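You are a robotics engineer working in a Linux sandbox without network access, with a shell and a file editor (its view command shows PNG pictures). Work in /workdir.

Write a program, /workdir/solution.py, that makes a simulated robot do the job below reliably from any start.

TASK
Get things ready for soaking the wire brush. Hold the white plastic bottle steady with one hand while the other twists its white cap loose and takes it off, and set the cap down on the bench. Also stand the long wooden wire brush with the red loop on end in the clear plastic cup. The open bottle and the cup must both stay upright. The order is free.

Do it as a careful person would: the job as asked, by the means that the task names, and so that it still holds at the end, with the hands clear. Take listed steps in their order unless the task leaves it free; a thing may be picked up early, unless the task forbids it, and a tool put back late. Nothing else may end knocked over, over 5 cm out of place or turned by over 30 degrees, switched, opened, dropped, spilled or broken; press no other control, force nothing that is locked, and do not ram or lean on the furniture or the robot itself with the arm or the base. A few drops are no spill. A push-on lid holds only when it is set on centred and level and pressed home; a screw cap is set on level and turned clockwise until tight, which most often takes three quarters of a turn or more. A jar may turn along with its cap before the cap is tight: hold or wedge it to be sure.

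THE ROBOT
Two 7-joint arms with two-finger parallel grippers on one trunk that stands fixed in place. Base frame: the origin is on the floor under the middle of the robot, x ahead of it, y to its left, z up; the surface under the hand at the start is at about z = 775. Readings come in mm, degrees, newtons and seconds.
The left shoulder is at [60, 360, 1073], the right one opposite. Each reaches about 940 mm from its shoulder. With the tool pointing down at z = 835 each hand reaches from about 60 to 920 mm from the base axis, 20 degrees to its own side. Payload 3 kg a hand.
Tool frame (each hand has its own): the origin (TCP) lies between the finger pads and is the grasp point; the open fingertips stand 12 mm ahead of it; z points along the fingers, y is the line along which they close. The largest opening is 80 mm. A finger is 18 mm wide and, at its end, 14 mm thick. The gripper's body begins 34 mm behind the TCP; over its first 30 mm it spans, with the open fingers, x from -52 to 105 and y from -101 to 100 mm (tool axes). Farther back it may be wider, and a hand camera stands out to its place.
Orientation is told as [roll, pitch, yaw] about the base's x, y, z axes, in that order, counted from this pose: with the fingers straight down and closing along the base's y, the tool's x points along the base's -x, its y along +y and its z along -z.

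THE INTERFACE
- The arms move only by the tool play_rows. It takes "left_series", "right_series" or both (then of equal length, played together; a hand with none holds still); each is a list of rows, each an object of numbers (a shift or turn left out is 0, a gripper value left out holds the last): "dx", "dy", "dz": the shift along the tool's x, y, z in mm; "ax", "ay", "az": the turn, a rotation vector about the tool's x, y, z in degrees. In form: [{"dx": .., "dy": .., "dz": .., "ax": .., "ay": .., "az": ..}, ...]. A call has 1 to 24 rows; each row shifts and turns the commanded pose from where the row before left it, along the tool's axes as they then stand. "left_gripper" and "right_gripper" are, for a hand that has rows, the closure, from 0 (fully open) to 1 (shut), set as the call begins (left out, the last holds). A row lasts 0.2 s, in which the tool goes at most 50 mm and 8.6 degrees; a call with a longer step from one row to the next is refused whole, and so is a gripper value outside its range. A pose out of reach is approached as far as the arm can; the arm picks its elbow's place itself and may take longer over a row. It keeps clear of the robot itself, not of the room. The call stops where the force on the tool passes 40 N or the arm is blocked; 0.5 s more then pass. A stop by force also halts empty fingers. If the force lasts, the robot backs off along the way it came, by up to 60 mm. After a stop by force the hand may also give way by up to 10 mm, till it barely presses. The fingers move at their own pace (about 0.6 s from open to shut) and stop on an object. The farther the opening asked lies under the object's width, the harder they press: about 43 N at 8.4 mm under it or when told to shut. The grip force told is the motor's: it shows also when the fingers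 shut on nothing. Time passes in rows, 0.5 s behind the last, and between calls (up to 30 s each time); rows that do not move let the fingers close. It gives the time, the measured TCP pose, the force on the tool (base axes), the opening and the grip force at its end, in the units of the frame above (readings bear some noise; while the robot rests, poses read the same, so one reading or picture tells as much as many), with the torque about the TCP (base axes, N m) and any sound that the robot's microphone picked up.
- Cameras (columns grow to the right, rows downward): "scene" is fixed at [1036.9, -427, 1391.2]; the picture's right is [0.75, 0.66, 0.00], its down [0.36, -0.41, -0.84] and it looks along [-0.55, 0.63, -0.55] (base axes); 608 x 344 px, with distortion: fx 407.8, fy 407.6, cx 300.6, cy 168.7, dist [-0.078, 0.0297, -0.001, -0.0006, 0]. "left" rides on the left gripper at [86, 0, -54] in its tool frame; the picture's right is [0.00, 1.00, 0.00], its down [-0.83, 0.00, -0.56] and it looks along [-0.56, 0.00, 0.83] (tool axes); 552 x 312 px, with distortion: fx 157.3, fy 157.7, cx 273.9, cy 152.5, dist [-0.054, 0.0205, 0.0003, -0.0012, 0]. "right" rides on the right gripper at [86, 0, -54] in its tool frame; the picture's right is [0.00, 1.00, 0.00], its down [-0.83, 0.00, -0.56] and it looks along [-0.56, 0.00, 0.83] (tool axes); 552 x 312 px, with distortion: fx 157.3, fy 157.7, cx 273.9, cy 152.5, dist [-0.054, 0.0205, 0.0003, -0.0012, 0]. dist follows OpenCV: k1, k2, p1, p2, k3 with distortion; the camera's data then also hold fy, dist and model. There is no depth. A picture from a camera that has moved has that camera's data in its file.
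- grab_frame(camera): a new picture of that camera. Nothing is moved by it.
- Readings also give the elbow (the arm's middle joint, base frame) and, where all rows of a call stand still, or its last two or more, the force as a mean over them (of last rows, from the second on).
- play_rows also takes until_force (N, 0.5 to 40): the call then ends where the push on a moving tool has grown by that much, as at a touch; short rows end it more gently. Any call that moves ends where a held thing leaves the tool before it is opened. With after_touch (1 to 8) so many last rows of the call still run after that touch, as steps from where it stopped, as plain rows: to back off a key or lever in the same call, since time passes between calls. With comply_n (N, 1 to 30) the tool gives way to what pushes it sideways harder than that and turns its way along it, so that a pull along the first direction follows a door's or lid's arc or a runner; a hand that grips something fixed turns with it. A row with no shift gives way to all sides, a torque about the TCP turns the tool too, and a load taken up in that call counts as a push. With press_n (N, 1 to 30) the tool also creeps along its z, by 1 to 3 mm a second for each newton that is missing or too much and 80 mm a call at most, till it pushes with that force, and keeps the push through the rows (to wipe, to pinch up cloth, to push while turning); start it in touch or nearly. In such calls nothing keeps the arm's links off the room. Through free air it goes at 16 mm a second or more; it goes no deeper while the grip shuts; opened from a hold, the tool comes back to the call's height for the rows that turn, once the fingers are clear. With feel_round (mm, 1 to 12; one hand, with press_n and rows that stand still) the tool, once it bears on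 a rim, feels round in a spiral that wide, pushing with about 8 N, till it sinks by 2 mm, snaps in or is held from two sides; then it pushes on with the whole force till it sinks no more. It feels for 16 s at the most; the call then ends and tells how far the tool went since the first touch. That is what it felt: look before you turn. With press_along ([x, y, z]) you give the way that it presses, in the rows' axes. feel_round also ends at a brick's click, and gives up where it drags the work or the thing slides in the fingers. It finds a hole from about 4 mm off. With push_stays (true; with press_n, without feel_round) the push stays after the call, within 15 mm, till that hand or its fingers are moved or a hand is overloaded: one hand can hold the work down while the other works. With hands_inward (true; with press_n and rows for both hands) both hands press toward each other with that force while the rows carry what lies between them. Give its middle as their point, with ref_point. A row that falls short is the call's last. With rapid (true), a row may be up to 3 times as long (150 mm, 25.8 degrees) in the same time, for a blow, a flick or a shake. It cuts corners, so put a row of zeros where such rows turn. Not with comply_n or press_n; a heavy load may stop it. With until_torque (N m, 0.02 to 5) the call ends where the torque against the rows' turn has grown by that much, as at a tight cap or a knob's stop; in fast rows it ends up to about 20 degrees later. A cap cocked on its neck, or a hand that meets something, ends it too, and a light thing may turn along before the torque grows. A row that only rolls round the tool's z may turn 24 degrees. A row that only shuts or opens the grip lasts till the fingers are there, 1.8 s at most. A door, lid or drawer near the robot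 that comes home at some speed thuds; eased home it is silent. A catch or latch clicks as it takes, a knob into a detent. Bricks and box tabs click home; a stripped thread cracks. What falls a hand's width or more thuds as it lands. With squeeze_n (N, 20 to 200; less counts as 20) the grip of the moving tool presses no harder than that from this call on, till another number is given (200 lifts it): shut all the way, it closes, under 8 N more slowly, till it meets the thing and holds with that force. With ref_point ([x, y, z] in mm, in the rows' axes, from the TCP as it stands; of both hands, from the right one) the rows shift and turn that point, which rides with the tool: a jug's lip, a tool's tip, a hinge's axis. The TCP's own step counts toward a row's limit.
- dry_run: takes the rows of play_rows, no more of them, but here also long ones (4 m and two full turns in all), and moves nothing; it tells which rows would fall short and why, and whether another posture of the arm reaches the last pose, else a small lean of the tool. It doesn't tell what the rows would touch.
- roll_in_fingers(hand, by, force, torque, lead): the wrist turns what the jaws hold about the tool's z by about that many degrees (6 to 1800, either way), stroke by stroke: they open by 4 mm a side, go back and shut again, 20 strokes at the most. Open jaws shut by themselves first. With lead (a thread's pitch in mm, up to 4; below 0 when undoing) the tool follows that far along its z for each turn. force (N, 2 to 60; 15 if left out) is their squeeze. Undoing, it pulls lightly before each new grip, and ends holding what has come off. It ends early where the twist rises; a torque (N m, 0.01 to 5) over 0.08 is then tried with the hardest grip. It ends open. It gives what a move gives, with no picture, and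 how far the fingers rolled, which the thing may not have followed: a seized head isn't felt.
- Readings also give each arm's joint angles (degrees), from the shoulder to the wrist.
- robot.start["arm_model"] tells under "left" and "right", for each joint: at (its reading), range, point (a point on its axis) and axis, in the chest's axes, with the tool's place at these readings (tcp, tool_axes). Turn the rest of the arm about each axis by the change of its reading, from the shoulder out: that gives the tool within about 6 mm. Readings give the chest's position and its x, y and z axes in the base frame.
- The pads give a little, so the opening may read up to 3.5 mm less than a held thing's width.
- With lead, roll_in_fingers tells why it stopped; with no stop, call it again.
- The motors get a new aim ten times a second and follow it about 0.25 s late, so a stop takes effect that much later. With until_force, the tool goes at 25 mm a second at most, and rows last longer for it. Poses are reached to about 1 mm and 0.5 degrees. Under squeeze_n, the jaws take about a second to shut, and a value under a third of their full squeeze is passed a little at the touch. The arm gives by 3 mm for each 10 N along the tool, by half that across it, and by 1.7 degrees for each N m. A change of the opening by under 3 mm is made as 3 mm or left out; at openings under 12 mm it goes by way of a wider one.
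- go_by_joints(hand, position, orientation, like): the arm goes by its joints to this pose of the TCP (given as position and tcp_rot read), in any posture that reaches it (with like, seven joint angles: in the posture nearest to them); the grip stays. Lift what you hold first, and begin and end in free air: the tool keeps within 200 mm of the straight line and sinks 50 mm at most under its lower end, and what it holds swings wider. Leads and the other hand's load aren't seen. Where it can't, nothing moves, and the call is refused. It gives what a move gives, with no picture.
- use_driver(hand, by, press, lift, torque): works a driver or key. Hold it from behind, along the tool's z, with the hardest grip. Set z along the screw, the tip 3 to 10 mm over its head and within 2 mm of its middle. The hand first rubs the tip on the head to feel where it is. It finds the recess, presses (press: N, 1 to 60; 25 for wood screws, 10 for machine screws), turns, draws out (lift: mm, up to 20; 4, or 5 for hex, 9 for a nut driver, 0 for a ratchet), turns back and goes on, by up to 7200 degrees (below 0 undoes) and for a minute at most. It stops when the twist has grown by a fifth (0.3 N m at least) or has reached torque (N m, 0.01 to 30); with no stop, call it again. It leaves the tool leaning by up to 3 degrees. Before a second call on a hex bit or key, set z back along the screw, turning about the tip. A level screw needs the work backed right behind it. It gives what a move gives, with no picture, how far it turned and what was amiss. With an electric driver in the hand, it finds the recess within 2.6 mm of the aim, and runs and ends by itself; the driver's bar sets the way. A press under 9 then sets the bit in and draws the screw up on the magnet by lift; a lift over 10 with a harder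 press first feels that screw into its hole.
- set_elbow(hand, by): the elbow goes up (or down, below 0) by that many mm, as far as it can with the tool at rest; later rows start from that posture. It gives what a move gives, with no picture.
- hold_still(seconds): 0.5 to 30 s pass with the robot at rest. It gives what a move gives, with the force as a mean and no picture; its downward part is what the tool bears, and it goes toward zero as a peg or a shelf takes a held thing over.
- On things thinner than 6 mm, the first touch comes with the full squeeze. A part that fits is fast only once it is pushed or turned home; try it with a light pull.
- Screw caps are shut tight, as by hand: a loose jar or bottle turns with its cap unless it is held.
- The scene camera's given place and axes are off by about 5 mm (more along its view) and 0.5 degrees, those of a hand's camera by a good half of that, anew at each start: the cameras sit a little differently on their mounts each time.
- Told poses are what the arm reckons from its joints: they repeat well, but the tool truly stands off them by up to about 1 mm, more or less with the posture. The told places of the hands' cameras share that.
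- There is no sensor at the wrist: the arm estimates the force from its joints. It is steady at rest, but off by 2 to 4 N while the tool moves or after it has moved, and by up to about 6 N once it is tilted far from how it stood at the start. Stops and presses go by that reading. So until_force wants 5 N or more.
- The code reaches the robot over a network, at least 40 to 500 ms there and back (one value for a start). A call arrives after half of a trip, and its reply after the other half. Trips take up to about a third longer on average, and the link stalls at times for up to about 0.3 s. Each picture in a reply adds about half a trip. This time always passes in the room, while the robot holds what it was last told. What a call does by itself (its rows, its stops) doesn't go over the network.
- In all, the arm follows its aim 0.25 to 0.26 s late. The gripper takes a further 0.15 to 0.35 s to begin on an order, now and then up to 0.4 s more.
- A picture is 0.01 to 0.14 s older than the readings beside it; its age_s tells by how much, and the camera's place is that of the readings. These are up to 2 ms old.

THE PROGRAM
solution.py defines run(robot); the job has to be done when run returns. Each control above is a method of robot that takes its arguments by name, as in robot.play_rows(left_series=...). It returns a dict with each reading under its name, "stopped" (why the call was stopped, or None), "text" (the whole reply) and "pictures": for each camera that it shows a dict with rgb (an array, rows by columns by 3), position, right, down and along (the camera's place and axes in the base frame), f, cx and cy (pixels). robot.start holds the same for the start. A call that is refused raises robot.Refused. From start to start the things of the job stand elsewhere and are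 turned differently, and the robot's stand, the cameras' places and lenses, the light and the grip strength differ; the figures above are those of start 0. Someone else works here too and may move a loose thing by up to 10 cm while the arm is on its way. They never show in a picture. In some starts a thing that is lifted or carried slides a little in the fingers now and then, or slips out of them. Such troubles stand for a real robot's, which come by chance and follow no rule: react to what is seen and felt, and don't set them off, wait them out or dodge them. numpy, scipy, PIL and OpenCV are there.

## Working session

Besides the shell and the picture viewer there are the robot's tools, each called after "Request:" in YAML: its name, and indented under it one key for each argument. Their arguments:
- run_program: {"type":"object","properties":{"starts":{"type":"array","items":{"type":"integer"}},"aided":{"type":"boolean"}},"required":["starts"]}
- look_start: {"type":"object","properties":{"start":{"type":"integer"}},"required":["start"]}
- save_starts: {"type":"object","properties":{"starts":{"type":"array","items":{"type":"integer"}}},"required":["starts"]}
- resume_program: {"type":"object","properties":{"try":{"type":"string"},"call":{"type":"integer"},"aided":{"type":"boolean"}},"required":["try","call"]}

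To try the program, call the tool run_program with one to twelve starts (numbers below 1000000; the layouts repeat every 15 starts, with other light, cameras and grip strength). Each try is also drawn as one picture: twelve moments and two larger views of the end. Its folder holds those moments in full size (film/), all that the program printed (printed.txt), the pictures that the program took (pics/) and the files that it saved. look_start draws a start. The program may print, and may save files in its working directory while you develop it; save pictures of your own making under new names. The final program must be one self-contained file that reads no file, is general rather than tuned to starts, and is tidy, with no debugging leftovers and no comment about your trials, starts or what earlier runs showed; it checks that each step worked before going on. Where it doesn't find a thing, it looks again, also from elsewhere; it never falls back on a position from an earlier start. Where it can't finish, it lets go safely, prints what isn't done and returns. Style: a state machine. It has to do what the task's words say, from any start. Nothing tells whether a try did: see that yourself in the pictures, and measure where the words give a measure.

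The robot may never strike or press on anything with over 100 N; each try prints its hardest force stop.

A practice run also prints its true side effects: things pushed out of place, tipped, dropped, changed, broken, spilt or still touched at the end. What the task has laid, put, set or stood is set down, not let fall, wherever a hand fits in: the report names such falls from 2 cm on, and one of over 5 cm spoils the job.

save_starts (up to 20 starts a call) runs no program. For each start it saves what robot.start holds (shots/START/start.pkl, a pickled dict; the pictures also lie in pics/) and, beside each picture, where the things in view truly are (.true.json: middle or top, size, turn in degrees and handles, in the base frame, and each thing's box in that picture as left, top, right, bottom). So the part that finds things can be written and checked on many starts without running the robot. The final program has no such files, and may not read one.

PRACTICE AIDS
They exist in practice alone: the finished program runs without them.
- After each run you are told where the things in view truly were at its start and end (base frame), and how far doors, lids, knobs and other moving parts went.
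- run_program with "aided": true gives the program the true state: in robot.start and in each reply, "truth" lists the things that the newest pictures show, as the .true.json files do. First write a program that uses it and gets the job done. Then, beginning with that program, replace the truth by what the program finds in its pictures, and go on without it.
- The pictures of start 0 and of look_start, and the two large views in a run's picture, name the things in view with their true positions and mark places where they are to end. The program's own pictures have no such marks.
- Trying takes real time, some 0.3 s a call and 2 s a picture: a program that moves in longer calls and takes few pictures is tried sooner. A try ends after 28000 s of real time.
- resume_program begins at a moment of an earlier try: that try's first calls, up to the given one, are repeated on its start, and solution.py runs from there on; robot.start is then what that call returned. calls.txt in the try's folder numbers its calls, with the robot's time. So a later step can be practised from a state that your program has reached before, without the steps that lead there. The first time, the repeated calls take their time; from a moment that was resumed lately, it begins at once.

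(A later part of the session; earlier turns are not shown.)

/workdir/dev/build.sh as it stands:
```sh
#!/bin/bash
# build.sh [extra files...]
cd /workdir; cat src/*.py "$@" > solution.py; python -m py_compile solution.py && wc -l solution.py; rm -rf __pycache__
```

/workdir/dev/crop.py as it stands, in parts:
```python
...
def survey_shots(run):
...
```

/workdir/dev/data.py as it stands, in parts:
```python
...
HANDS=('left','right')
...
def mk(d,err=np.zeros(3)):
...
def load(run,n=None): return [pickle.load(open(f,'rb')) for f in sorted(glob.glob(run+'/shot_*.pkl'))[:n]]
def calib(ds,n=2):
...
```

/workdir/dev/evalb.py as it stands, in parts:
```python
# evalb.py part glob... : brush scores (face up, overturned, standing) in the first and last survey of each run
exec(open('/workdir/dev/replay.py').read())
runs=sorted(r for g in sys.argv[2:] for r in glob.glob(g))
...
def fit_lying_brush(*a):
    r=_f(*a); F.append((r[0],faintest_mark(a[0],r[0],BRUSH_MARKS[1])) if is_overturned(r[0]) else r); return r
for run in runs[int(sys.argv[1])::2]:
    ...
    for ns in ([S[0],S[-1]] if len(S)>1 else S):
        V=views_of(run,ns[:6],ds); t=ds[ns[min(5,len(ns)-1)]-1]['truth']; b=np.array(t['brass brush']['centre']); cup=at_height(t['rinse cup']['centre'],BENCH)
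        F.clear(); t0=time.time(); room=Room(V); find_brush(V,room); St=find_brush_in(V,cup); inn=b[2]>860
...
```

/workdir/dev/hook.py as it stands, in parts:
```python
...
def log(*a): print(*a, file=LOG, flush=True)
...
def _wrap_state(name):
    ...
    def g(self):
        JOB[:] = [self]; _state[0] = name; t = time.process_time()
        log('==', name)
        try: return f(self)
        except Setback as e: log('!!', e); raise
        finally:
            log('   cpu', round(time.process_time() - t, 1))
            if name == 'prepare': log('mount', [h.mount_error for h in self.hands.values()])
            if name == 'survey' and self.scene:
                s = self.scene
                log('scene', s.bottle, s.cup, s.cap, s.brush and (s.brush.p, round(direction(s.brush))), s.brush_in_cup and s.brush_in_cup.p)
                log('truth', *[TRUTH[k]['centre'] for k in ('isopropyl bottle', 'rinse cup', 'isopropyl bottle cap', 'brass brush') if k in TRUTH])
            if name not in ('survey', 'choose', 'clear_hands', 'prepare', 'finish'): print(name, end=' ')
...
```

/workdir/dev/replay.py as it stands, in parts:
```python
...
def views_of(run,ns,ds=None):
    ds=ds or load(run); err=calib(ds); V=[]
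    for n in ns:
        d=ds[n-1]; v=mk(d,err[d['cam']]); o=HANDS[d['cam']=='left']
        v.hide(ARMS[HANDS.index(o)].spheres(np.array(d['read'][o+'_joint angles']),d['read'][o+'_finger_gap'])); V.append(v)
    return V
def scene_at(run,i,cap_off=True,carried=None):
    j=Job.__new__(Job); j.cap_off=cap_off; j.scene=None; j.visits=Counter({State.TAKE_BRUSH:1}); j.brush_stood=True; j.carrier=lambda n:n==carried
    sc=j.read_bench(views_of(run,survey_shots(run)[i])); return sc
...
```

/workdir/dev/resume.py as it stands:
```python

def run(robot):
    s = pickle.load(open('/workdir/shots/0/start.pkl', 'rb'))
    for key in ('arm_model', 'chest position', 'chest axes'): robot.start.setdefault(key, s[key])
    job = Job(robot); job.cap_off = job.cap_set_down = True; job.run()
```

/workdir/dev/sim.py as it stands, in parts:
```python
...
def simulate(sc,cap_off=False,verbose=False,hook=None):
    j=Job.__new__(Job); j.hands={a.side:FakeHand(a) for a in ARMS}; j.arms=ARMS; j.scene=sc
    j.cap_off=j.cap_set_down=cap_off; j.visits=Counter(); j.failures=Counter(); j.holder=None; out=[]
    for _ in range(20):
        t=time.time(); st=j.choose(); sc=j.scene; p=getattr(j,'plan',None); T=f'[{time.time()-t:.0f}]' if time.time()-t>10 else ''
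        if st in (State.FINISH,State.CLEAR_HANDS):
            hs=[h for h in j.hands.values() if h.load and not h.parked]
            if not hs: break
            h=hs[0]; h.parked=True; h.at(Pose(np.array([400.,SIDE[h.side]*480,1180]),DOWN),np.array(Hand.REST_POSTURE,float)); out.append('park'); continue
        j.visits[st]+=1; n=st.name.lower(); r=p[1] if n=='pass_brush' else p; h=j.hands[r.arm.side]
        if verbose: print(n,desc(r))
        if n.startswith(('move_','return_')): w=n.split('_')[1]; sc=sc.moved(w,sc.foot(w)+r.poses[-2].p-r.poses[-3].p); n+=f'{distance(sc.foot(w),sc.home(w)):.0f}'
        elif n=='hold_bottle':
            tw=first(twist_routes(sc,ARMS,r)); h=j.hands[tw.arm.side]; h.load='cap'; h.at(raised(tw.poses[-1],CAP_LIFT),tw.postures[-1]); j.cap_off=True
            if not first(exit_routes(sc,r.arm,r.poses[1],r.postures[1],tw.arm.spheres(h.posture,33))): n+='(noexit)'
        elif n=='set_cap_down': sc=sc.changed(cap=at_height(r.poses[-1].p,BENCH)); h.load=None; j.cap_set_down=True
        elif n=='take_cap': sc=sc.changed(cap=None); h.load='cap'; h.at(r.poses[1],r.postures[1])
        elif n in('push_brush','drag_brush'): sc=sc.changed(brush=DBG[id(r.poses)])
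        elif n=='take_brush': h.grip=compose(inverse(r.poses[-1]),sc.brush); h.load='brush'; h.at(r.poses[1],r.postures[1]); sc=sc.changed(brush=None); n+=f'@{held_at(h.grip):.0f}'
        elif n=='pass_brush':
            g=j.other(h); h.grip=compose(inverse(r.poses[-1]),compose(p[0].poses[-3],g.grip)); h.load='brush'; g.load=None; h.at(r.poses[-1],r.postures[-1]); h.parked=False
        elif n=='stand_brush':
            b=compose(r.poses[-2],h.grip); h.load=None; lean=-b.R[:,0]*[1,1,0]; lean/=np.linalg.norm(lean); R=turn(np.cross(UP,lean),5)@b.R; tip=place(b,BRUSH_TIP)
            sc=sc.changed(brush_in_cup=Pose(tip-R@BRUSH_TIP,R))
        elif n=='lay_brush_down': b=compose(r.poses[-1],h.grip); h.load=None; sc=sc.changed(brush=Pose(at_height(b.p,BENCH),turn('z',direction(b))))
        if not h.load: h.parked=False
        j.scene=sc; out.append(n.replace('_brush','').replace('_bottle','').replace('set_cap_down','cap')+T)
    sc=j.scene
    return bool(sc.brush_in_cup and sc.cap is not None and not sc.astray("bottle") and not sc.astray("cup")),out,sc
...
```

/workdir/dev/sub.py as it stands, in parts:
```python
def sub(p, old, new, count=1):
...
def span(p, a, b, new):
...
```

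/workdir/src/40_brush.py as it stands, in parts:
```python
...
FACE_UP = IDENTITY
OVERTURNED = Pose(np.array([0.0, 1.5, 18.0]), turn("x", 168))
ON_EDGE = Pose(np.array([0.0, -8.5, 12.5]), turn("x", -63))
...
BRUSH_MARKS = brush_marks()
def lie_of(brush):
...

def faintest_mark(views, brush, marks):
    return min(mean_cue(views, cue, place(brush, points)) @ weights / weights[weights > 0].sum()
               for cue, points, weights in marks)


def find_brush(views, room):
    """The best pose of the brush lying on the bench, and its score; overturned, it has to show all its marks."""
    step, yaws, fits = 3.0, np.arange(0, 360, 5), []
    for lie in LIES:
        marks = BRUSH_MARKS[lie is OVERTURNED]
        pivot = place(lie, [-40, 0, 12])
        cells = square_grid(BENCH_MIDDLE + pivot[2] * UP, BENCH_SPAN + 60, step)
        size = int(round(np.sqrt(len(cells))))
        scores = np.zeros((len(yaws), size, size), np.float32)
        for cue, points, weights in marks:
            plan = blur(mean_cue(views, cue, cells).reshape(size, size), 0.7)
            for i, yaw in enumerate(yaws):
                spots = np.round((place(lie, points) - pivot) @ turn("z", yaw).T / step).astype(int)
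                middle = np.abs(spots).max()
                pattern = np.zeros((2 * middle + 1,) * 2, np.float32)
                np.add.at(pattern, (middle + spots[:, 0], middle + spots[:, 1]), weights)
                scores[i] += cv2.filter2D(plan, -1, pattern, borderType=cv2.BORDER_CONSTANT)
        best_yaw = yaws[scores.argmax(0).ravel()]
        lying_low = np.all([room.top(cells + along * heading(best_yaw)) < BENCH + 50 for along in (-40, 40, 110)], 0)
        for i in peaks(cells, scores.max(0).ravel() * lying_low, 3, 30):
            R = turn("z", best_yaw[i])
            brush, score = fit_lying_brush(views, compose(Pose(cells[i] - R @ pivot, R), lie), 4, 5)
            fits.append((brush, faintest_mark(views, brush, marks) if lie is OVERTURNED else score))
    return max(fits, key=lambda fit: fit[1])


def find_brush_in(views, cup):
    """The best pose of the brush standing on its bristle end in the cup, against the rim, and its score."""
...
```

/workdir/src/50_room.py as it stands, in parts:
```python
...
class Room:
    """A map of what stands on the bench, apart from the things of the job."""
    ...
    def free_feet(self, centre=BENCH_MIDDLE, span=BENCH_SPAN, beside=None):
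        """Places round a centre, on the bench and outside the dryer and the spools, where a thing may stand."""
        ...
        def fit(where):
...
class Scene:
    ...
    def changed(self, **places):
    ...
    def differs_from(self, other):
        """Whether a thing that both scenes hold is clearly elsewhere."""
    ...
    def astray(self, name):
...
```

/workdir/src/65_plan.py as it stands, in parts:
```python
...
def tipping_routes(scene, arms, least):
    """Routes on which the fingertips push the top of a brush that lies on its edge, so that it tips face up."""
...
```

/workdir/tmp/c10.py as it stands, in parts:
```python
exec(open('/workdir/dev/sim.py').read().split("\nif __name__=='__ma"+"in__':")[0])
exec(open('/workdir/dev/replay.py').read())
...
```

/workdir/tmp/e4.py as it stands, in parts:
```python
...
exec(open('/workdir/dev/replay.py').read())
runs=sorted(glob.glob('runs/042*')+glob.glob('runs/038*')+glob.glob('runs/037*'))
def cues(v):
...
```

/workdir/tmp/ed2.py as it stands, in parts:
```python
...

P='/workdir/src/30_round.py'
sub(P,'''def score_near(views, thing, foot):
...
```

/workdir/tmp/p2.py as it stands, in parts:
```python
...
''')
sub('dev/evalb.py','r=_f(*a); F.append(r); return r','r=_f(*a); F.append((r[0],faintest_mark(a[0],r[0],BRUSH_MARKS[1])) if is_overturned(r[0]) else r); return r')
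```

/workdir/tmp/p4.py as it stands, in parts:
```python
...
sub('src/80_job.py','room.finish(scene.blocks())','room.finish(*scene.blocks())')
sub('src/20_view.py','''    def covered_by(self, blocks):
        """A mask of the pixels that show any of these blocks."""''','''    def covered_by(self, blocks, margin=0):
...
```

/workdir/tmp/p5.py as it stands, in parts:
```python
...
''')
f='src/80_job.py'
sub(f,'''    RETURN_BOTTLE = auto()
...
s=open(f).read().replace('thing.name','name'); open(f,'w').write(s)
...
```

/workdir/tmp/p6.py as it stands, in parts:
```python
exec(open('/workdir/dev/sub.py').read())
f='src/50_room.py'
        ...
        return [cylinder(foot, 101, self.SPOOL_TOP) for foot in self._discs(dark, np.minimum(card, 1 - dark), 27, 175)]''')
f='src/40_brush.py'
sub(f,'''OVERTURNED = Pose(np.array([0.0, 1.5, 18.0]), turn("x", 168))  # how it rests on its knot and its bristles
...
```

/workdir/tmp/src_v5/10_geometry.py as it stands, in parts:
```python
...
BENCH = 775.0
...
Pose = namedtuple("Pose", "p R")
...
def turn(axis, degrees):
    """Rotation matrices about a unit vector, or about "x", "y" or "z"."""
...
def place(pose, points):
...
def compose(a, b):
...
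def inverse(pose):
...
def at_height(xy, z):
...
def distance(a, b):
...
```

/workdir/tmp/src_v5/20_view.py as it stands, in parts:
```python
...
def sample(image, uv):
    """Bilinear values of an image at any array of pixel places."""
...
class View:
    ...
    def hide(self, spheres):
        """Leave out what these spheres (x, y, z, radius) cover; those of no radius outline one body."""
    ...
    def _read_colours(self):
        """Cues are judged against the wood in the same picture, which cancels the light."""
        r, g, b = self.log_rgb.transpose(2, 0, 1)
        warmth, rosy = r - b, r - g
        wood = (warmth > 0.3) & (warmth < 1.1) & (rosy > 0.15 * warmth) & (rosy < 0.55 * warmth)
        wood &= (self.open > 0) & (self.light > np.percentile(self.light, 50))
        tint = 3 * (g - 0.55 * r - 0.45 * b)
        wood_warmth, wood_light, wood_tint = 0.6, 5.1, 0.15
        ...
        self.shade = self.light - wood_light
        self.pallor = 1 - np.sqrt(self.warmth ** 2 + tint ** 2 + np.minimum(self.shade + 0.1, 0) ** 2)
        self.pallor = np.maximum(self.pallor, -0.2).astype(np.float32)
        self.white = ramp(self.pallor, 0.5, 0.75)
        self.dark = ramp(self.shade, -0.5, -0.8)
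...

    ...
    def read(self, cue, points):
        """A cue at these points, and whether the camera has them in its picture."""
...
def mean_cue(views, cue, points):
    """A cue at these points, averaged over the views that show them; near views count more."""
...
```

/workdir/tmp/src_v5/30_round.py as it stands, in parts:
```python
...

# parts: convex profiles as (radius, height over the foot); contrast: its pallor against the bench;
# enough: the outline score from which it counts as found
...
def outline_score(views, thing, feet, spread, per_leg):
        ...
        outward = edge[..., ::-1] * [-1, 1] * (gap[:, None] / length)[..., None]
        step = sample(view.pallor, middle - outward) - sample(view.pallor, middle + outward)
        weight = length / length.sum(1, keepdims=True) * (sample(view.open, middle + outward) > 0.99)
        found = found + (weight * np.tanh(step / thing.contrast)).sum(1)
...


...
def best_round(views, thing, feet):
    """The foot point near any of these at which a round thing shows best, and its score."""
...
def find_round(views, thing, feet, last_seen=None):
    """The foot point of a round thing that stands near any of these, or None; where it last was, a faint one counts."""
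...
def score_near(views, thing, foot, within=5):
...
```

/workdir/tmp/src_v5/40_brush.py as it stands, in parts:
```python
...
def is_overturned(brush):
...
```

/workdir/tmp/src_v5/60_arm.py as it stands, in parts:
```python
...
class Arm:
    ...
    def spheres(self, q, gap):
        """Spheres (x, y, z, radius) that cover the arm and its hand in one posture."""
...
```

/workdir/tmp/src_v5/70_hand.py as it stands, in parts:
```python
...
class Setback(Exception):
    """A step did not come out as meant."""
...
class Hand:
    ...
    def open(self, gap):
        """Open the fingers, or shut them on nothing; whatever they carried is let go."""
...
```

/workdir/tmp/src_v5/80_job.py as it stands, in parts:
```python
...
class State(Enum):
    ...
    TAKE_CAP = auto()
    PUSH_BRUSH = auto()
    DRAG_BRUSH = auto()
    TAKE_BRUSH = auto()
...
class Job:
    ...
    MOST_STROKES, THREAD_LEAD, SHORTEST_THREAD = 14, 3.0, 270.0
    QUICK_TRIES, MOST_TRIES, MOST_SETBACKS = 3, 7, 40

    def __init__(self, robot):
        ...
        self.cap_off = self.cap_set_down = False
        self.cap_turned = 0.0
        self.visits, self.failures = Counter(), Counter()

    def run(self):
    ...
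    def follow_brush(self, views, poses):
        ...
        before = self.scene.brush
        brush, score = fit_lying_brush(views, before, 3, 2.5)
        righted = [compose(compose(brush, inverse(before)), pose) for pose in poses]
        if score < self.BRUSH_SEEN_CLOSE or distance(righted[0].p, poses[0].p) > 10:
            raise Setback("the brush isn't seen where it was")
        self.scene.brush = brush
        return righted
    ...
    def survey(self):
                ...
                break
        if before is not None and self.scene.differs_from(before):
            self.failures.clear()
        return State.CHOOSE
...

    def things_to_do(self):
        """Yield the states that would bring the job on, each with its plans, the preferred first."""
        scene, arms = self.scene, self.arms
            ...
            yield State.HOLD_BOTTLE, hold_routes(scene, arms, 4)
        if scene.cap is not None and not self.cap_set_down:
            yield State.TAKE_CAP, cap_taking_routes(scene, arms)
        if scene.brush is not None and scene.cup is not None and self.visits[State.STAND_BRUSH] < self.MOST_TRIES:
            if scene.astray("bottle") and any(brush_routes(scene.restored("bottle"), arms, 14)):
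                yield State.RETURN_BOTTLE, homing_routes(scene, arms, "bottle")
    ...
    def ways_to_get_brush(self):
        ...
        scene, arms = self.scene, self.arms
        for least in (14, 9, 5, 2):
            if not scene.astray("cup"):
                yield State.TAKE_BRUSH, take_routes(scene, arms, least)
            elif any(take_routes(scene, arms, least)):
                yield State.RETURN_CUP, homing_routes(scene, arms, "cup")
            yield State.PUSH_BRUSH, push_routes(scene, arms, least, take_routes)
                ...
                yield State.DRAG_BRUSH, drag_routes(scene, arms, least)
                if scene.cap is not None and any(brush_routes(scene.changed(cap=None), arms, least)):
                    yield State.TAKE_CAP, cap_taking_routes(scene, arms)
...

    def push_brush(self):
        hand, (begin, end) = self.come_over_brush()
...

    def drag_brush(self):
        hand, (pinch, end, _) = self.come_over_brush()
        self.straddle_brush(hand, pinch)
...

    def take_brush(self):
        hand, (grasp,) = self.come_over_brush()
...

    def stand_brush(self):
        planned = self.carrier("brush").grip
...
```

```bash
cd /workdir && export OMP_NUM_THREADS=1; cat > tmp/p7.py <<'E'
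exec(open('/workdir/dev/sub.py').read())
f='src/20_view.py'
sub(f,'''        self.pallor = 1 - np.sqrt(self.warmth ** 2 + tint ** 2 + np.minimum(self.shade + 0.1, 0) ** 2)
        self.pallor = np.maximum(self.pallor, -0.2).astype(np.float32)
''','''        off_white = np.sqrt(self.warmth ** 2 + tint ** 2 + np.minimum(self.shade + 0.1, 0) ** 2)
        off_grey = np.hypot(off_white, 4 * np.maximum(self.shade, 0))  # clear plastic is duller than glare on wood
        self.pallor, self.haze = (np.maximum(1 - off, -0.2).astype(np.float32) for off in (off_white, off_grey))
''')
f='src/30_round.py'
span(f,'# parts: convex','FAINT =','''# parts: convex profiles as (radius, height over the foot); cue and contrast: how it stands out from the bench;
# enough: the outline score from which it counts as found
Round = namedtuple("Round", "name parts cue contrast enough")
BOTTLE_BODY = [(37.5, 1), (37.5, 97), (14, 137)]
BOTTLE = Round("bottle", [BOTTLE_BODY, [(17, 145), (17, 161)]], "pallor", 0.5, 0.33)
OPEN_BOTTLE = Round("bottle", [BOTTLE_BODY, [(14, 143), (14, 158)]], "pallor", 0.5, 0.33)
CUP = Round("cup", [[(29, 1), (39, 110)]], "haze", 0.2, 0.4)
CAP = Round("cap", [[(17, 1), (17, 16)]], "pallor", 0.5, 0.52)
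CANISTER_LID = Round("canister", [[(22.5, 42), (22.5, 52)]], "pallor", 0.5, 0.22)
''')
sub(f,'''        step = sample(view.pallor, middle - outward) - sample(view.pallor, middle + outward)
''','''        cue = getattr(view, thing.cue)
        step = sample(cue, middle - outward) - sample(cue, middle + outward)
''')
sub('dev/evalb.py','is_overturned(r[0])','lie_of(r[0]) is OVERTURNED')
E
python tmp/p7.py; cat > tmp/e5.py <<'E'
# cup in close view pairs: true (best single, joint) against best false, old and new cue
exec(open('/workdir/dev/replay.py').read())
runs=sorted(glob.glob('runs/038*')+glob.glob('runs/037*'))
for run in runs[int(sys.argv[1])::2]:
    ds=load(run); err=calib(ds); room=Room(views_of(run,range(5,11),ds)); res={'pallor':[],'haze':[]}
    pairs=[i for i in range(len(ds)-1) if ds[i]['cam']=='left' and ds[i+1]['cam']=='right' and ds[i]['state']==ds[i+1]['state'] and ds[i]['state'] not in('survey','prepare')]
    pairs=[i for i in pairs if ds[i]['state']=='stand_brush']+[i for i in pairs if ds[i]['state']!='stand_brush'][::3]
    for i in pairs:
        V=[]
        for d in ds[i:i+2]:
            v=mk(d,err[d['cam']]); o=HANDS[d['cam']=='left']; v.hide(ARMS[HANDS.index(o)].spheres(np.array(d['read'][o+'_joint angles']),d['read'][o+'_finger_gap'])); V.append(v)
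        t=ds[i+1]['truth']; cup=at_height(t['rinse cup']['centre'],BENCH); F=room.free_feet(cup,120,at_height(t['isopropyl bottle']['centre'],BENCH)); F=F[np.linalg.norm(F-cup,axis=1)>35]
        for c in res:
            T=CUP._replace(cue=c); near=score_near(V,T,cup); b,s=best_round(V,T,F)
            res[c].append((ds[i]['state']=='stand_brush',max(score_near([v],T,cup) for v in V),s if s>near+.12 else 0))
    print(run[5:],*[f"{c}: min single {min([r[1] for r in R if r[0]],default=9):.2f} worst false {max(r[2] for r in R):.2f}" for c,R in res.items()],flush=True)
E
cat > tmp/e6.py <<'E'
# brush candidates by lie in surveys
exec(open('/workdir/dev/replay.py').read())
F=[]; _f=fit_lying_brush
def fit_lying_brush(*a):
    r=_f(*a); F.append((r[0],r[1],[mean_cue(a[0],c,place(r[0],p))@w/w[w>0].sum() for c,p,w in BRUSH_MARKS[lie_of(r[0]) is OVERTURNED]])); return r
jobs=[]
for run in sorted(glob.glob('runs/042*')): jobs+=[(run,None)]
for run in ('runs/038_start121','runs/038_start129'): jobs+=[(run,None)]
for run,_ in jobs[int(sys.argv[1])::2]:
    ds=load(run); S=survey_shots(run); log=open(run+'/log.txt').read(); 
    ev=re.findall(r'^(== survey|!!.*left the tool)',log,re.M); n=-1; pick={len(S)-1}
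    for e in ev:
        if e.startswith('=='): n+=1
        else: pick.add(n+1)
    if run.endswith('210'): pick.add(2)
    if run.endswith('211'): pick|={5,11,12,13}
    for i in sorted(pick):
        V=views_of(run,S[i][:6],ds); F.clear(); room=Room(V); find_brush(V,room); k=int(run.split('start')[1])%15
        cup=find_round(V,CUP,room.free_feet()); St=find_brush_in(V,cup)[1] if cup is not None else -1
        o=[max(F[:3],key=lambda f:f[1]),max(F[3:6],key=lambda f:min(f[2])),max(F[6:],key=lambda f:f[1])]
        print(run[5:],i,*[f"| {f[1]:.2f} {f[0].p[:2].round()} {np.round(f[2],2).tolist()}" for f in o],f'| in {St:.2f}',flush=True)
E
(python tmp/e5.py 0 > tmp/e5a.out 2>&1; python tmp/e6.py 0 > tmp/e6a.out 2>&1 ) & (python tmp/e5.py 1 > tmp/e5b.out 2>&1; python tmp/e6.py 1 > tmp/e6b.out 2>&1); wait; sort tmp/e5?.out; sort -s -k1,1 tmp/e6?.out
```

```text
037_start105 pallor: min single 0.53 worst false 0.00 haze: min single 0.53 worst false 0.00
037_start109 pallor: min single 0.43 worst false 0.00 haze: min single 0.52 worst false 0.00
037_start110 pallor: min single 0.64 worst false 0.23 haze: min single 0.67 worst false 0.21
037_start111 pallor: min single 0.45 worst false 0.00 haze: min single 0.61 worst false 0.00
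037_start113 pallor: min single 0.58 worst false 0.00 haze: min single 0.62 worst false 0.00
037_start114 pallor: min single 0.38 worst false 0.30 haze: min single 0.60 worst false 0.19
037_start115 pallor: min single 0.31 worst false 0.00 haze: min single 0.47 worst false 0.00
037_start116 pallor: min single 0.55 worst false 0.00 haze: min single 0.59 worst false 0.00
038_start120 pallor: min single 0.59 worst false 0.00 haze: min single 0.60 worst false 0.00
038_start121 pallor: min single 0.69 worst false 0.15 haze: min single 0.73 worst false 0.13
038_start122 pallor: min single 0.47 worst false 0.00 haze: min single 0.51 worst false 0.00
038_start123 pallor: min single 9.00 worst false 0.00 haze: min single 9.00 worst false 0.00
038_start124 pallor: min single 0.62 worst false 0.00 haze: min single 0.64 worst false 0.00
038_start125 pallor: min single 0.66 worst false 0.31 haze: min single 0.48 worst false 0.33
038_start126 pallor: min single 0.60 worst false 0.00 haze: min single 0.59 worst false 0.00
038_start127 pallor: min single 0.56 worst false 0.22 haze: min single 0.56 worst false 0.22
038_start129 pallor: min single 9.00 worst false 0.28 haze: min single 9.00 worst false 0.25
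038_start132 pallor: min single 0.63 worst false 0.00 haze: min single 0.60 worst false 0.00
038_start133 pallor: min single 0.60 worst false 0.00 haze: min single 0.60 worst false 0.00
038_start134 pallor: min single 0.49 worst false 0.15 haze: min single 0.50 worst false 0.15
038_start121 3 | 0.08 [914. 420.] [0.0, 0.27] | 0.35 [853.   8.] [0.28, 0.59, 0.35] | 0.07 [914. 318.] [0.0, 0.13] | in 0.04
038_start129 5 | 0.11 [740.  29.] [0.19, 0.0] | 0.42 [785.  46.] [0.31, 0.8, 0.36] | 0.16 [737.  31.] [0.16, 0.0] | in 0.08
042_start210 2 | 0.08 [1091.  307.] [0.0, 0.21] | 0.24 [866. 245.] [0.3, 0.0, 0.45] | 0.06 [1106.  304.] [0.0, 0.18] | in 0.20
042_start210 6 | 0.06 [1092.  452.] [0.0, 0.15] | 0.24 [865. 244.] [0.28, 0.0, 0.46] | 0.07 [1085.  317.] [0.0, 0.13] | in 0.25
042_start211 4 | 0.18 [761.  69.] [0.27, 0.05] | 0.14 [750. 228.] [0.0, 0.0, 0.54] | 0.23 [758.  58.] [0.33, 0.07] | in 0.06
042_start211 5 | 0.17 [760.  69.] [0.25, 0.04] | 0.14 [751. 229.] [0.0, 0.0, 0.55] | 0.22 [758.  58.] [0.32, 0.07] | in 0.06
042_start211 11 | 0.19 [757.  65.] [0.26, 0.1] | 0.18 [731.  98.] [0.18, 0.38, 0.0] | 0.26 [759.  55.] [0.37, 0.14] | in 0.05
042_start211 12 | 0.21 [755.  61.] [0.25, 0.18] | 0.20 [711. -15.] [0.25, 0.11, 0.32] | 0.31 [760.  52.] [0.42, 0.21] | in 0.05
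042_start211 13 | 0.25 [756.  55.] [0.29, 0.25] | 0.25 [714. -28.] [0.37, 0.14, 0.28] | 0.37 [763.  50.] [0.49, 0.26] | in 0.05
042_start211 29 | 0.50 [726.  72.] [0.6, 0.47] | 0.30 [635.  29.] [0.55, 0.35, 0.01] | 0.33 [727.  62.] [0.35, 0.41] | in 0.09
042_start212 4 | 0.08 [1035.  347.] [0.0, 0.34] | 0.15 [ 877. -260.] [0.0, 0.0, 0.52] | 0.08 [1028.  350.] [0.0, 0.32] | in 0.61
042_start213 2 | 0.24 [883. -47.] [0.31, 0.19] | 0.20 [879. -42.] [0.0, 0.34, 0.4] | 0.18 [880. -57.] [0.21, 0.18] | in 0.12
042_start213 3 | 0.07 [774. -13.] [0.11, 0.0] | 0.30 [803.  24.] [0.13, 0.63, 0.3] | 0.06 [1114.  236.] [0.0, 0.18] | in 0.06
042_start214 3 | 0.26 [887.  61.] [0.3, 0.26] | 0.17 [833. 336.] [0.01, 0.25, 0.36] | 0.18 [884.  50.] [0.17, 0.26] | in 0.07
042_start214 5 | 0.28 [877.  39.] [0.32, 0.29] | 0.18 [832. 336.] [0.02, 0.26, 0.36] | 0.20 [876.  28.] [0.19, 0.28] | in 0.07
042_start214 8 | 0.10 [618.  81.] [0.1, 0.14] | 0.13 [587.  -4.] [0.17, 0.15, 0.09] | 0.11 [1033.  423.] [0.0, 0.27] | in 0.39
042_start215 5 | 0.52 [713. -60.] [0.59, 0.55] | 0.36 [612. -57.] [0.58, 0.41, 0.0] | 0.31 [709. -68.] [0.28, 0.46] | in 0.03
042_start215 6 | 0.59 [621.  86.] [0.64, 0.71] | 0.29 [659.  -8.] [0.57, 0.29, 0.0] | 0.41 [630.  88.] [0.4, 0.57] | in 0.05
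042_start215 7 | 0.08 [990. 246.] [0.0, 0.24] | 0.16 [424. 128.] [0.0, 0.3, 0.45] | 0.07 [997. 241.] [0.0, 0.24] | in 0.53
042_start216 2 | 0.54 [521.  99.] [0.66, 0.61] | 0.29 [622. 104.] [0.58, 0.39, 0.05] | 0.34 [523. 107.] [0.36, 0.58] | in 0.08
042_start216 5 | 0.10 [768.  45.] [0.1, 0.15] | 0.17 [903. 172.] [0.05, 0.03, 0.55] | 0.09 [774.  55.] [0.1, 0.12] | in 0.53
042_start217 5 | 0.08 [972. 358.] [0.0, 0.21] | 0.14 [795. 179.] [0.0, 0.0, 0.5] | 0.06 [999. 237.] [0.0, 0.2] | in 0.34
042_start218 5 | 0.12 [665.  36.] [0.1, 0.18] | 0.13 [ 852. -134.] [0.05, 0.0, 0.44] | 0.10 [655.  40.] [0.08, 0.15] | in 0.65
042_start219 5 | 0.12 [576.  79.] [0.19, 0.0] | 0.49 [670.  39.] [0.28, 0.75, 0.67] | 0.13 [655.  -8.] [0.19, 0.0] | in 0.08
042_start219 6 | 0.11 [577.  92.] [0.17, 0.0] | 0.48 [670.  48.] [0.25, 0.76, 0.66] | 0.13 [653.   2.] [0.18, 0.0] | in 0.08
042_start219 7 | 0.08 [553.  66.] [0.14, 0.0] | 0.15 [792. 180.] [0.0, 0.0, 0.58] | 0.07 [1005.  250.] [0.0, 0.22] | in 0.39
042_start220 1 | 0.26 [750.   5.] [0.3, 0.28] | 0.19 [784. -90.] [0.43, 0.09, 0.0] | 0.23 [759.   5.] [0.25, 0.26] | in 0.01
042_start224 5 | 0.15 [485. -74.] [0.14, 0.21] | 0.15 [537.  10.] [0.25, 0.23, 0.04] | 0.12 [477. -67.] [0.12, 0.14] | in 0.61
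```

```bash
cd /workdir && export OMP_NUM_THREADS=1; cat > tmp/p8.py <<'E'
exec(open('/workdir/dev/sub.py').read())
f='src/40_brush.py'
span(f,'def faintest_mark(','def find_brush(','''def joint_score(views, brush, marks):
    """A score for a brush that is nothing unless each of the marks shows."""
    each = [mean_cue(views, cue, place(brush, points)) @ weights / weights[weights > 0].sum()
            for cue, points, weights in marks]
    return 0.7 * np.prod(np.maximum(each, 0)) ** (1 / len(each))


''')
sub(f,'faintest_mark(views, brush, marks) if','joint_score(views, brush, marks) if')
sub(f,'''def joint_score(''','''def refit_lying_brush(views, brush):
    """Fit a lying brush anew from close by, where face up and on edge can be told apart; give its pose and score."""
    flat = compose(brush, inverse(lie_of(brush)))
    lies = (OVERTURNED,) if lie_of(brush) is OVERTURNED else (FACE_UP, ON_EDGE)
    return max((fit_lying_brush(views, compose(flat, lie), 3, 2.5) for lie in lies), key=lambda fit: fit[1])


def joint_score(''')
f='src/80_job.py'
sub(f,'''        brush, score = fit_lying_brush(views, before, 3, 2.5)
        righted = [compose(compose(brush, inverse(before)), pose) for pose in poses]
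        if score < self.BRUSH_SEEN_CLOSE or distance(righted[0].p, poses[0].p) > 10:
            raise Setback("the brush isn't seen where it was")
''','''        brush, score = refit_lying_brush(views, before)
        righted = [compose(compose(brush, inverse(before)), pose) for pose in poses]
        if score < self.BRUSH_SEEN_CLOSE or distance(righted[0].p, poses[0].p) > 10 or lie_of(brush) is not lie_of(before):
            self.close_views = views
            raise Setback("the brush isn't seen as it lay")
''')
sub(f,'''        self.cap_turned = 0.0
''','''        self.cap_turned = 0.0
        self.close_views = []
''')
sub(f,'''        if before is not None and self.scene.differs_from(before):
''','''        self.close_views = []
        if before is not None and self.scene.differs_from(before):
''')
sub(f,'find_brush(views, room)','find_brush(views + self.close_views, room)')
sub(f,'QUICK_TRIES, MOST_TRIES, MOST_SETBACKS = 3, 7, 40','QUICK_TRIES, MOST_TRIES, MOST_SETBACKS = 3, 8, 40')
sub(f,'''        if scene.cap is not None and not self.cap_set_down:
''','''        if self.may_take_cap() and not self.cap_set_down:
''')
sub(f,'''        if scene.brush is not None and scene.cup is not None and self.visits[State.STAND_BRUSH] < self.MOST_TRIES:
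''','''        if scene.brush is not None and scene.cup is not None and self.may_take_brush():
''')
sub(f,'''                if scene.cap is not None and any(''','''                if self.may_take_cap() and any(''')
sub(f,'''    def things_to_do(self):
''','''    def may_take_cap(self):
        return self.scene.cap is not None and self.visits[State.SET_CAP_DOWN] < self.MOST_TRIES / 2

    def may_take_brush(self):
        return max(self.visits[State.TAKE_BRUSH], self.visits[State.STAND_BRUSH]) < self.MOST_TRIES

    def things_to_do(self):
''')
sub(f,'''        for least in (14, 9, 5, 2):
            if not scene.astray("cup"):
''','''        for least in (14, 9, 5, 2):
            if lie_of(scene.brush) is ON_EDGE:
                yield State.TIP_BRUSH, tipping_routes(scene, arms, least)
            if not scene.astray("cup"):
''')
sub(f,'''    PUSH_BRUSH = auto()
''','''    TIP_BRUSH = auto()
    PUSH_BRUSH = auto()
''')
sub(f,'''    def drag_brush(self):
''','''    tip_brush = push_brush

    def drag_brush(self):
''')
sub('dev/replay.py','j.scene=None;','j.scene=None; j.close_views=[];')
sub('dev/evalb.py','faintest_mark','joint_score')
sub('dev/sim.py',"        elif n in('push_brush','drag_brush')","        elif n=='tip_brush': sc=sc.changed(brush=compose(sc.brush,inverse(ON_EDGE)))\n        elif n in('push_brush','drag_brush')")
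E
python tmp/p8.py; cat > tmp/e7.py <<'E'
# close looks: face-up against on-edge score
exec(open('/workdir/dev/replay.py').read())
for run in sorted(glob.glob('runs/042*'))[int(sys.argv[1])::2]:
    ds=load(run,420); err=calib(ds); L=open(run+'/log.txt').read().split('\n'); st=''; out=[]; n=0
    for l in L:
        if l.startswith('== '): st=l[3:]
        m=re.match(r'\s+shot (\d+)',l)
        if m: n=int(m[1])
        if n>420: break
        m=re.match(r'scene .*\(array\(\[(.*?)\]\), (-?\d+)\)',l)
        if m: yaw=int(m[2])
        m=re.match(r'\s+fit_brush \[(.*?)\] score ([\d.]+)',l)
        if m and st in('take_brush','push_brush','drag_brush'):
            p=np.array(m[1].split(),float)
            if abs(p[2]-775)>.01: continue
            V=[]
            for d in ds[n-2:n]:
                v=mk(d,err[d['cam']]); o=HANDS[d['cam']=='left']; v.hide(ARMS[HANDS.index(o)].spheres(np.array(d['read'][o+'_joint angles']),d['read'][o+'_finger_gap'])); V.append(v)
            flat=Pose(p,turn('z',yaw)); s=[fit_lying_brush(V,compose(flat,lie),3,2.5)[1] for lie in(FACE_UP,ON_EDGE)]
            out.append(f'{n}:{s[0]:.2f}/{s[1]:.2f}')
    print(run[5:],*out,flush=True)
E
python tmp/e7.py 0 > tmp/e7a.out 2>&1 & python tmp/e7.py 1 > tmp/e7b.out 2>&1; wait; sort tmp/e7?.out; grep -n "" runs/042_start211/calls.txt | sed -n '1,3p'; grep -n -B1 -A6 "left the tool" runs/042_start211/log.txt | head -20;  grep -n -B1 -A6 "left the tool" runs/042_start213/log.txt | tail -8
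```

```text
042_start210 56:0.71/0.39 62:0.70/0.38 64:0.52/0.29
042_start211 58:0.76/0.34 64:0.57/0.11 78:0.87/0.41 84:0.88/0.46 86:0.86/0.48 100:0.88/0.39 106:0.90/0.49 108:0.90/0.50 122:0.31/0.47 136:0.43/0.64 142:0.38/0.63 144:0.21/0.24 158:0.26/0.44 172:0.29/0.46 186:0.42/0.64 192:0.38/0.66 194:0.28/0.35 208:0.28/0.46 222:0.64/0.78 228:0.68/0.84 242:0.60/0.81 248:0.75/0.89 262:0.56/0.78 268:0.68/0.86 282:0.45/0.61 288:0.54/0.81 302:0.87/0.51 308:0.89/0.60 322:0.85/0.49 328:0.81/0.51 342:0.87/0.44 348:0.89/0.49 350:0.85/0.46 364:0.87/0.44 370:0.89/0.49 372:0.86/0.44 386:0.87/0.44 392:0.89/0.49 394:0.86/0.44 408:0.87/0.43 414:0.89/0.49 416:0.86/0.46
042_start212 72:0.80/0.36 78:0.73/0.08 92:0.72/0.55 98:0.56/0.29 100:0.43/0.23
042_start213 56:0.81/0.43 62:0.90/0.49 64:0.90/0.48 78:0.81/0.43 84:0.90/0.51 86:0.90/0.52
042_start214 72:0.86/0.44 78:0.90/0.49 80:0.91/0.50 94:0.77/0.53 100:0.72/0.39 114:0.88/0.41 120:0.91/0.48 122:0.90/0.48 150:0.87/0.44 156:0.89/0.50 158:0.89/0.53 172:0.87/0.43 178:0.91/0.49 180:0.91/0.48
042_start215 84:0.80/0.55 90:0.00/0.00 104:0.82/0.44 110:0.90/0.49 112:0.90/0.49 126:0.83/0.45 132:0.90/0.48 134:0.89/0.48 149:0.88/0.46 155:0.90/0.48 157:0.85/0.43
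042_start216 56:0.83/0.38 62:0.87/0.51 64:0.84/0.57 78:0.81/0.59 84:0.85/0.52 98:0.80/0.49 104:0.82/0.48 118:0.78/0.56 124:0.81/0.49 126:0.78/0.41
042_start217 72:0.77/0.61 78:0.11/0.17 92:0.76/0.36 98:0.67/0.00 112:0.80/0.54 118:0.67/0.31 120:0.48/0.21
042_start218 58:0.83/0.62 64:0.00/0.00 92:0.86/0.52 98:0.83/0.61 100:0.80/0.64 114:0.81/0.64 120:0.77/0.64 122:0.77/0.64
042_start219 56:0.82/0.46 62:0.00/0.00 76:0.83/0.58 82:0.90/0.58 84:0.90/0.57 98:0.87/0.57 104:0.90/0.58 118:0.85/0.44 124:0.91/0.48 126:0.91/0.48
042_start220
042_start224 84:0.77/0.35 90:0.02/0.12 104:0.82/0.54 110:0.84/0.56 112:0.79/0.57
1:1 0.1 s grab_frame
2:2 2.0 s go_by_joints
3:3 2.1 s grab_frame
457-   430s play_rows right [ 400.3 -480.4 1180.4] F=[ 1.6 -0.5  1.1] gap=79.7   
458:   432s play_rows left [688.4  54.3 859.9] F=[-0.7 -1.  -0.5] gap=0.0   stopped in row 8 (left hand): the held thing left the tool; 
459:!! the left hand was stopped in row 8 (left hand): the held thing left the tool; the commanded pose is now the measured one
460-   cpu 2.1
461-== back_off
462-   434s hold_still right [ 400.6 -480.3 1180.4] F=[ 0.4 -0.7  1.6] gap=79.7   
463-   cpu 0.0
464-== clear_hands
465-   435s play_rows left [688.5  54.5 859.7] F=[-0.2 -0.7 -0.3] gap=42.0   
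374:   342s play_rows right [ 745.3  -61.5 1078.3] F=[-2.2  0.7 -1.9] gap=0.0   stopped in row 16 (right hand): the held thing left the tool
375:!! the right hand was stopped in row 16 (right hand): the held thing left the tool; the commanded pose is now the measured one
376-   cpu 0.0
377-== back_off
378-   343s hold_still right [ 745.4  -61.5 1078. ] F=[-1.8  0.6 -1.2] gap=0.0   
379-   cpu 0.0
380-== clear_hands
381-   344s play_rows right [ 745.4  -61.5 1078.1] F=[-1.8  0.5 -1.2] gap=42.0   
```

```bash
cd /workdir && export OMP_NUM_THREADS=1; awk '$2>430 && $2<452' runs/042_start211/calls.txt; dev/build.sh dev/hook.py dev/resume.py && python dev/smoke.py runs/037_start116; cat > tmp/c11.py <<'E'
exec(open('/workdir/dev/sim.py').read().split("\nif __name__=='__ma"+"in__':")[0])
exec(open('/workdir/dev/replay.py').read())
for run,i in (('runs/042_start211',4),('runs/042_start213',-1),('runs/042_start220',-1),('runs/042_start210',2)):
    t=time.time(); sc=scene_at(run,i); print(run,sc.cup,sc.brush and sc.brush.p,sc.brush_in_cup and sc.brush_in_cup.p,simulate(sc,True,True)[:2],round(time.time()-t),flush=True)
E
timeout 500 python tmp/c11.py
```

```text
271 430.3 s play_rows
272 432.3 s play_rows
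273 433.9 s hold_still
274 435.1 s play_rows
275 438.3 s play_rows
276 441.7 s play_rows
277 442.7 s play_rows
278 446.8 s go_by_joints
279 448.0 s play_rows
280 451.4 s play_rows
281 451.5 s grab_frame
2136 solution.py
State.PREPARE
State.SURVEY
State.CHOOSE
State.HOLD_BOTTLE
hold_bottle State.UNSCREW
tip_brush left p=[689.  70. 806.] yaw=-141 tilt=0 m=42 q=[  26.   45.   -2.   92.    2.   43. -117.]
take_brush left p=[691.  69. 791.] yaw=-178 tilt=20 m=36 q=[  15.   44.    9.  102.  -44.   21. -118.]
stand_brush left p=[560.  40. 983.] yaw=-154 tilt=56 m=45 q=[   0.   43.   28.   79.   21.  102. -125.]
runs/042_start211 [537.8  32.5 775. ] [758.4  58.4 787.5] None (True, ['tip', 'take@-68', 'stand']) 15
push_brush left p=[749.   8. 790.] yaw=-157 tilt=0 m=34 q=[  28.   64.   -2.   60.    2.   57. -130.]
take_brush right p=[783. -12. 789.] yaw=-172 tilt=8 m=26 q=[   9.   71.   31.   56.  -38.   54. -147.]
pass_brush left p=[ 506.   64. 1020.] yaw=-56 tilt=51 m=31 q=[   8.   -6.   24.  141.   94.   27. -100.]
stand_brush left p=[ 624. -123. 1002.] yaw=-156 tilt=34 m=45 q=[ 31.  35.  21.  85. -52.  61. -83.]
runs/042_start213 [687. -96. 775.] [802.5  23.9 793. ] None (True, ['push[15]', 'take@-8', 'pass', 'stand']) 46
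drag_brush right p=[663. -94. 976.] yaw=-105 tilt=24 m=37 q=[ 75.  37. -63. 108.  66.  58.  86.]
take_brush left p=[695.  35. 790.] yaw=69 tilt=12 m=23 q=[29. 51. -5. 85. 22. 46. 79.]
pass_brush right p=[ 518.  -47. 1075.] yaw=-120 tilt=50 m=40 q=[-35. -23.  65. 138.  94.  38.  82.]
stand_brush right p=[ 788.  -62. 1010.] yaw=24 tilt=14 m=38 q=[-11.  52.  53.  71. -45.  62.  18.]
runs/042_start220 [834.5 -40.2 775. ] [750.1   5.3 775. ] None (True, ['drag[14]', 'take@30', 'pass', 'stand']) 46
runs/042_start210 [697.8 -50.5 775. ] None [669.1 -50.3 878.4] (True, []) 12
```

Request:
resume_program:
  try: "042_start211"
  call: 279
  aided: true

```text
start 211: the program ran to its end; ended at 1192 s after 443 calls; force stops 0; side effects: none; picture: runs/043_start211/film.png
truly, at the start (base frame, mm): isopropyl bottle middle [376.0, -45.0, 854.0], turned -63.0 degrees; brass brush middle [845.0, 7.0, 786.0], turned -79.0 degrees; rinse cup middle [538.0, 32.0, 830.0], turned 26.0 degrees; filament dryer lid middle [520.0, -240.0, 888.0], turned to -0.0 degrees (shut 0.0, open 100.0); isopropyl bottle cap middle [376.0, -45.0, 928.0], turned -63.0 degrees; filament dryer middle [535.0, -240.0, 808.0], turned 90.0 degrees; filament dryer start button middle [668.0, -142.0, 819.0], slid to -0.0 (shut 0.0, open 4.0); filament dryer heat dial middle [673.0, -275.0, 824.0], turned to 0.0 degrees (shut 0.0, open 120.0); filament dryer plug middle [340.0, -140.0, 830.0], turned -6.0 degrees; filament dryer power switch middle [680.0, -334.0, 822.0], turned to -0.0 degrees (shut 0.0, open 44.0); filament dryer cord middle [340.0, -287.0, 790.0]; spent desiccant canister middle [740.0, -100.0, 801.0], turned 70.0 degrees; grey filament spool middle [422.0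, 314.0, 808.0], turned -10.0 degrees; red filament spool middle [623.0, 326.0, 808.0], turned -12.0 degrees; untrimmed phone stand middle [770.0, -320.0, 815.0], turned 90.0 degrees; spent desiccant canister middle [790.0, -100.0, 801.0], turned 70.0 degrees
truly, at the end (base frame, mm): isopropyl bottle middle [376.0, -43.0, 854.0], turned -64.0 degrees; brass brush middle [554.0, 41.0, 877.0], turned 129.0 degrees; rinse cup middle [540.0, 27.0, 830.0], turned 30.0 degrees; empty spool middle [450.0, -534.0, 836.0], turned 10.0 degrees; silver filament spool middle [430.0, 516.0, 808.0], turned -57.0 degrees; winder take up turntable middle [450.0, -534.0, 800.0], turned to -0.0 degrees (shut 0.0, open 360.0); filament dryer lid middle [520.0, -240.0, 888.0], turned to -0.0 degrees (shut 0.0, open 100.0); spool winder crank middle [633.0, -650.0, 894.0], turned to -0.0 degrees (shut 0.0, open 360.0); grey filament spool middle [422.0, 314.0, 808.0], turned -10.0 degrees; filament dryer cord middle [340.0, -287.0, 790.0]; orange filament spool middle [633.0, 527.0, 808.0], turned -71.0 degrees; white filament spool middle [425.0, 717.0, 808.0], turned -92.0 degrees
truly, parts that move: filament dryer lid turns from 0 (shut) to 100 (open) degrees: -0 at the start, -0 to -0 on the way, -0 at the end; filament dryer start button slides from 0 (shut) to 4 (open) mm: -0 at the start, -0 to -0 on the way, -0 at the end; filament dryer heat dial turns from 0 (shut) to 120 (open) degrees: 0 at the start, 0 to 0 on the way, 0 at the end; filament dryer power switch turns from 0 (shut) to 44 (open) degrees: -0 at the start, -0 to -0 on the way, -0 at the end; winder take up turntable turns from 0 (shut) to 360 (open) degrees: -0 at the start, -0 to -0 on the way, -0 at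 the end; spool winder crank turns from 0 (shut) to 360 (open) degrees: -0 at the start, -0 to -0 on the way, -0 at the end; flush cutters handle turns from 0 (shut) to 19 (open) degrees: -0 at the start, -0 to -0 on the way, -0 at the end; flush cutters handle turns from 0 (shut) to 19 (open) degrees: -0 at the start, -0 to -0 on the way, -0 at the end
tip_brush take_brush TAKE_BRUSH: the left hand was stopped in row 5 (left hand): the held thing left the tool; the commanded pose is now the measured one
back_off take_brush stand_brush STAND_BRUSH: the left hand was stopped in row 5 (left hand): the held thing left the tool; the commanded pose is now the measured one
back_off move_cup push_brush return_cup take_brush pass_brush stand_brush Done.
```

```bash
cd /workdir; python dev/brief.py runs/043* | head -1; grep -E "^scene|^truth" runs/043_start211/log.txt | cut -c1-150; grep cpu runs/043_start211/log.txt | awk '{s+=$2} END {print s}'; for r in runs/042*; do echo $r $(grep cpu $r/log.txt | awk '{s+=$2} END {print s}') $(grep -c shot $r/log.txt) $(stat -c %y $r/film.png | cut -c12-19); done; grep -c shot runs/043_start211/log.txt; python - <<'E'
import pickle,glob
d=pickle.load(open(sorted(glob.glob('/workdir/runs/043_start211/shot_*'))[8],'rb')); print(d['truth']['brass brush'])
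E
ps aux --sort=-%cpu | head -4; df -h /workdir | tail -1
```

```text
043_start211 1192s | tip_brush | take_brush @-68.9f0 !!(the left hand was stopped in row 5 (left hand): the held thing left the tool; the comma) | take_brush @-68.3f0 stand_brush !!(the left hand was stopped in row 5 (left hand): the held thing left the tool; the comma) | cpu271.7 move_cup | push_brush | return_cup | take_brush @85.2f1 pass_brush stand_brush |
scene [376.5 -43.  775. ] [537.2  32.2 775. ] [359.8  61.5 775. ] (array([757.9,  57.7, 787.5]), -8) None
truth [376.0, -43.0, 854.0] [538.0, 32.0, 830.0] [360.0, 60.0, 783.0] [757.0, 66.0, 790.0]
scene [376.5 -42.8 775. ] [536.8  32.8 775. ] [359.8  61.8 775. ] (array([756.2,  53.3, 775. ]), -3) None
truth [376.0, -43.0, 854.0] [538.0, 32.0, 830.0] [360.0, 60.0, 783.0] [755.0, 51.0, 786.0]
scene [376.5 -43.  775. ] [537.2  32.2 775. ] [359.8  61.5 775. ] (array([755.8,  51. , 775. ]), -3) None
truth [376.0, -43.0, 854.0] [538.0, 32.0, 830.0] [360.0, 60.0, 783.0] [754.0, 49.0, 786.0]
scene [376.5 -43.  775. ] [543.5  28.5 775. ] [359.8  61.8 775. ] (array([470.8,   0.9, 775. ]), 75) None
truth [376.0, -43.0, 854.0] [544.0, 28.0, 830.0] [360.0, 60.0, 783.0] [472.0, -1.0, 786.0]
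scene [376.2 -43.2 775. ] [556.5 -37.  775. ] [359.8  61.8 775. ] (array([471.,   1., 775.]), 75) None
truth [376.0, -43.0, 854.0] [556.0, -36.0, 830.0] [360.0, 60.0, 783.0] [472.0, -1.0, 786.0]
scene [376.5 -42.8 775. ] [556.8 -37.5 775. ] [359.8  61.8 775. ] (array([445.7,   3. , 775. ]), 92) None
truth [376.0, -43.0, 854.0] [556.0, -36.0, 830.0] [360.0, 60.0, 783.0] [447.0, 1.0, 786.0]
scene [376.5 -43.  775. ] [539.5  27.5 775. ] [359.8  61.8 775. ] (array([446. ,   2.7, 775. ]), 92) None
truth [376.0, -43.0, 854.0] [540.0, 27.0, 830.0] [360.0, 60.0, 783.0] [447.0, 1.0, 786.0]
scene [376.5 -43.  775. ] [537.5  27.8 775. ] [360.   61.8 775. ] None [561.3  46.  874.1]
truth [376.0, -43.0, 854.0] [540.0, 27.0, 830.0] [360.0, 60.0, 783.0] [554.0, 41.0, 877.0]
409.8
runs/042_start210 190 144 00:00:00
runs/042_start211 496.6 676 00:00:00
runs/042_start212 91.5 121 00:00:00
runs/042_start213 95.4 105 00:00:00
runs/042_start214 206.8 201 00:00:00
runs/042_start215 108 178 00:00:00
runs/042_start216 120.7 147 00:00:00
runs/042_start217 89.4 141 00:00:00
runs/042_start218 124.7 146 00:00:00
runs/042_start219 146.6 195 00:00:00
runs/042_start220 68.3 74 00:00:00
runs/042_start224 115.9 136 00:00:00
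169
{'name': 'brass brush', 'centre': [757.0, 66.0, 790.0], 'size': [41.0, 208.0, 22.0], 'yaw': -92.0, 'tilt': 64, 'foot_top_z': [763.0, 818.0]}
USER       PID %CPU %MEM    VSZ   RSS TTY      STAT START   TIME COMMAND
root        51  0.4  0.0      0     0 ?        S    Dec25   4:47 [kswapd0]
root         1  0.3  0.3  67160 14408 ?        S<Ll Dec25   3:21 /process_api --firecracker-init --addr 0.0.0.0:2024 --max-ws-buffer-size 32768 --block-local-connections --log-vsock-port 5002 --control-vsock-port 5001 --listen-vsock-port 2024 --tcp-readiness-only --auth-required
/dev/vda        252G  8.8G   73G  11% /
```

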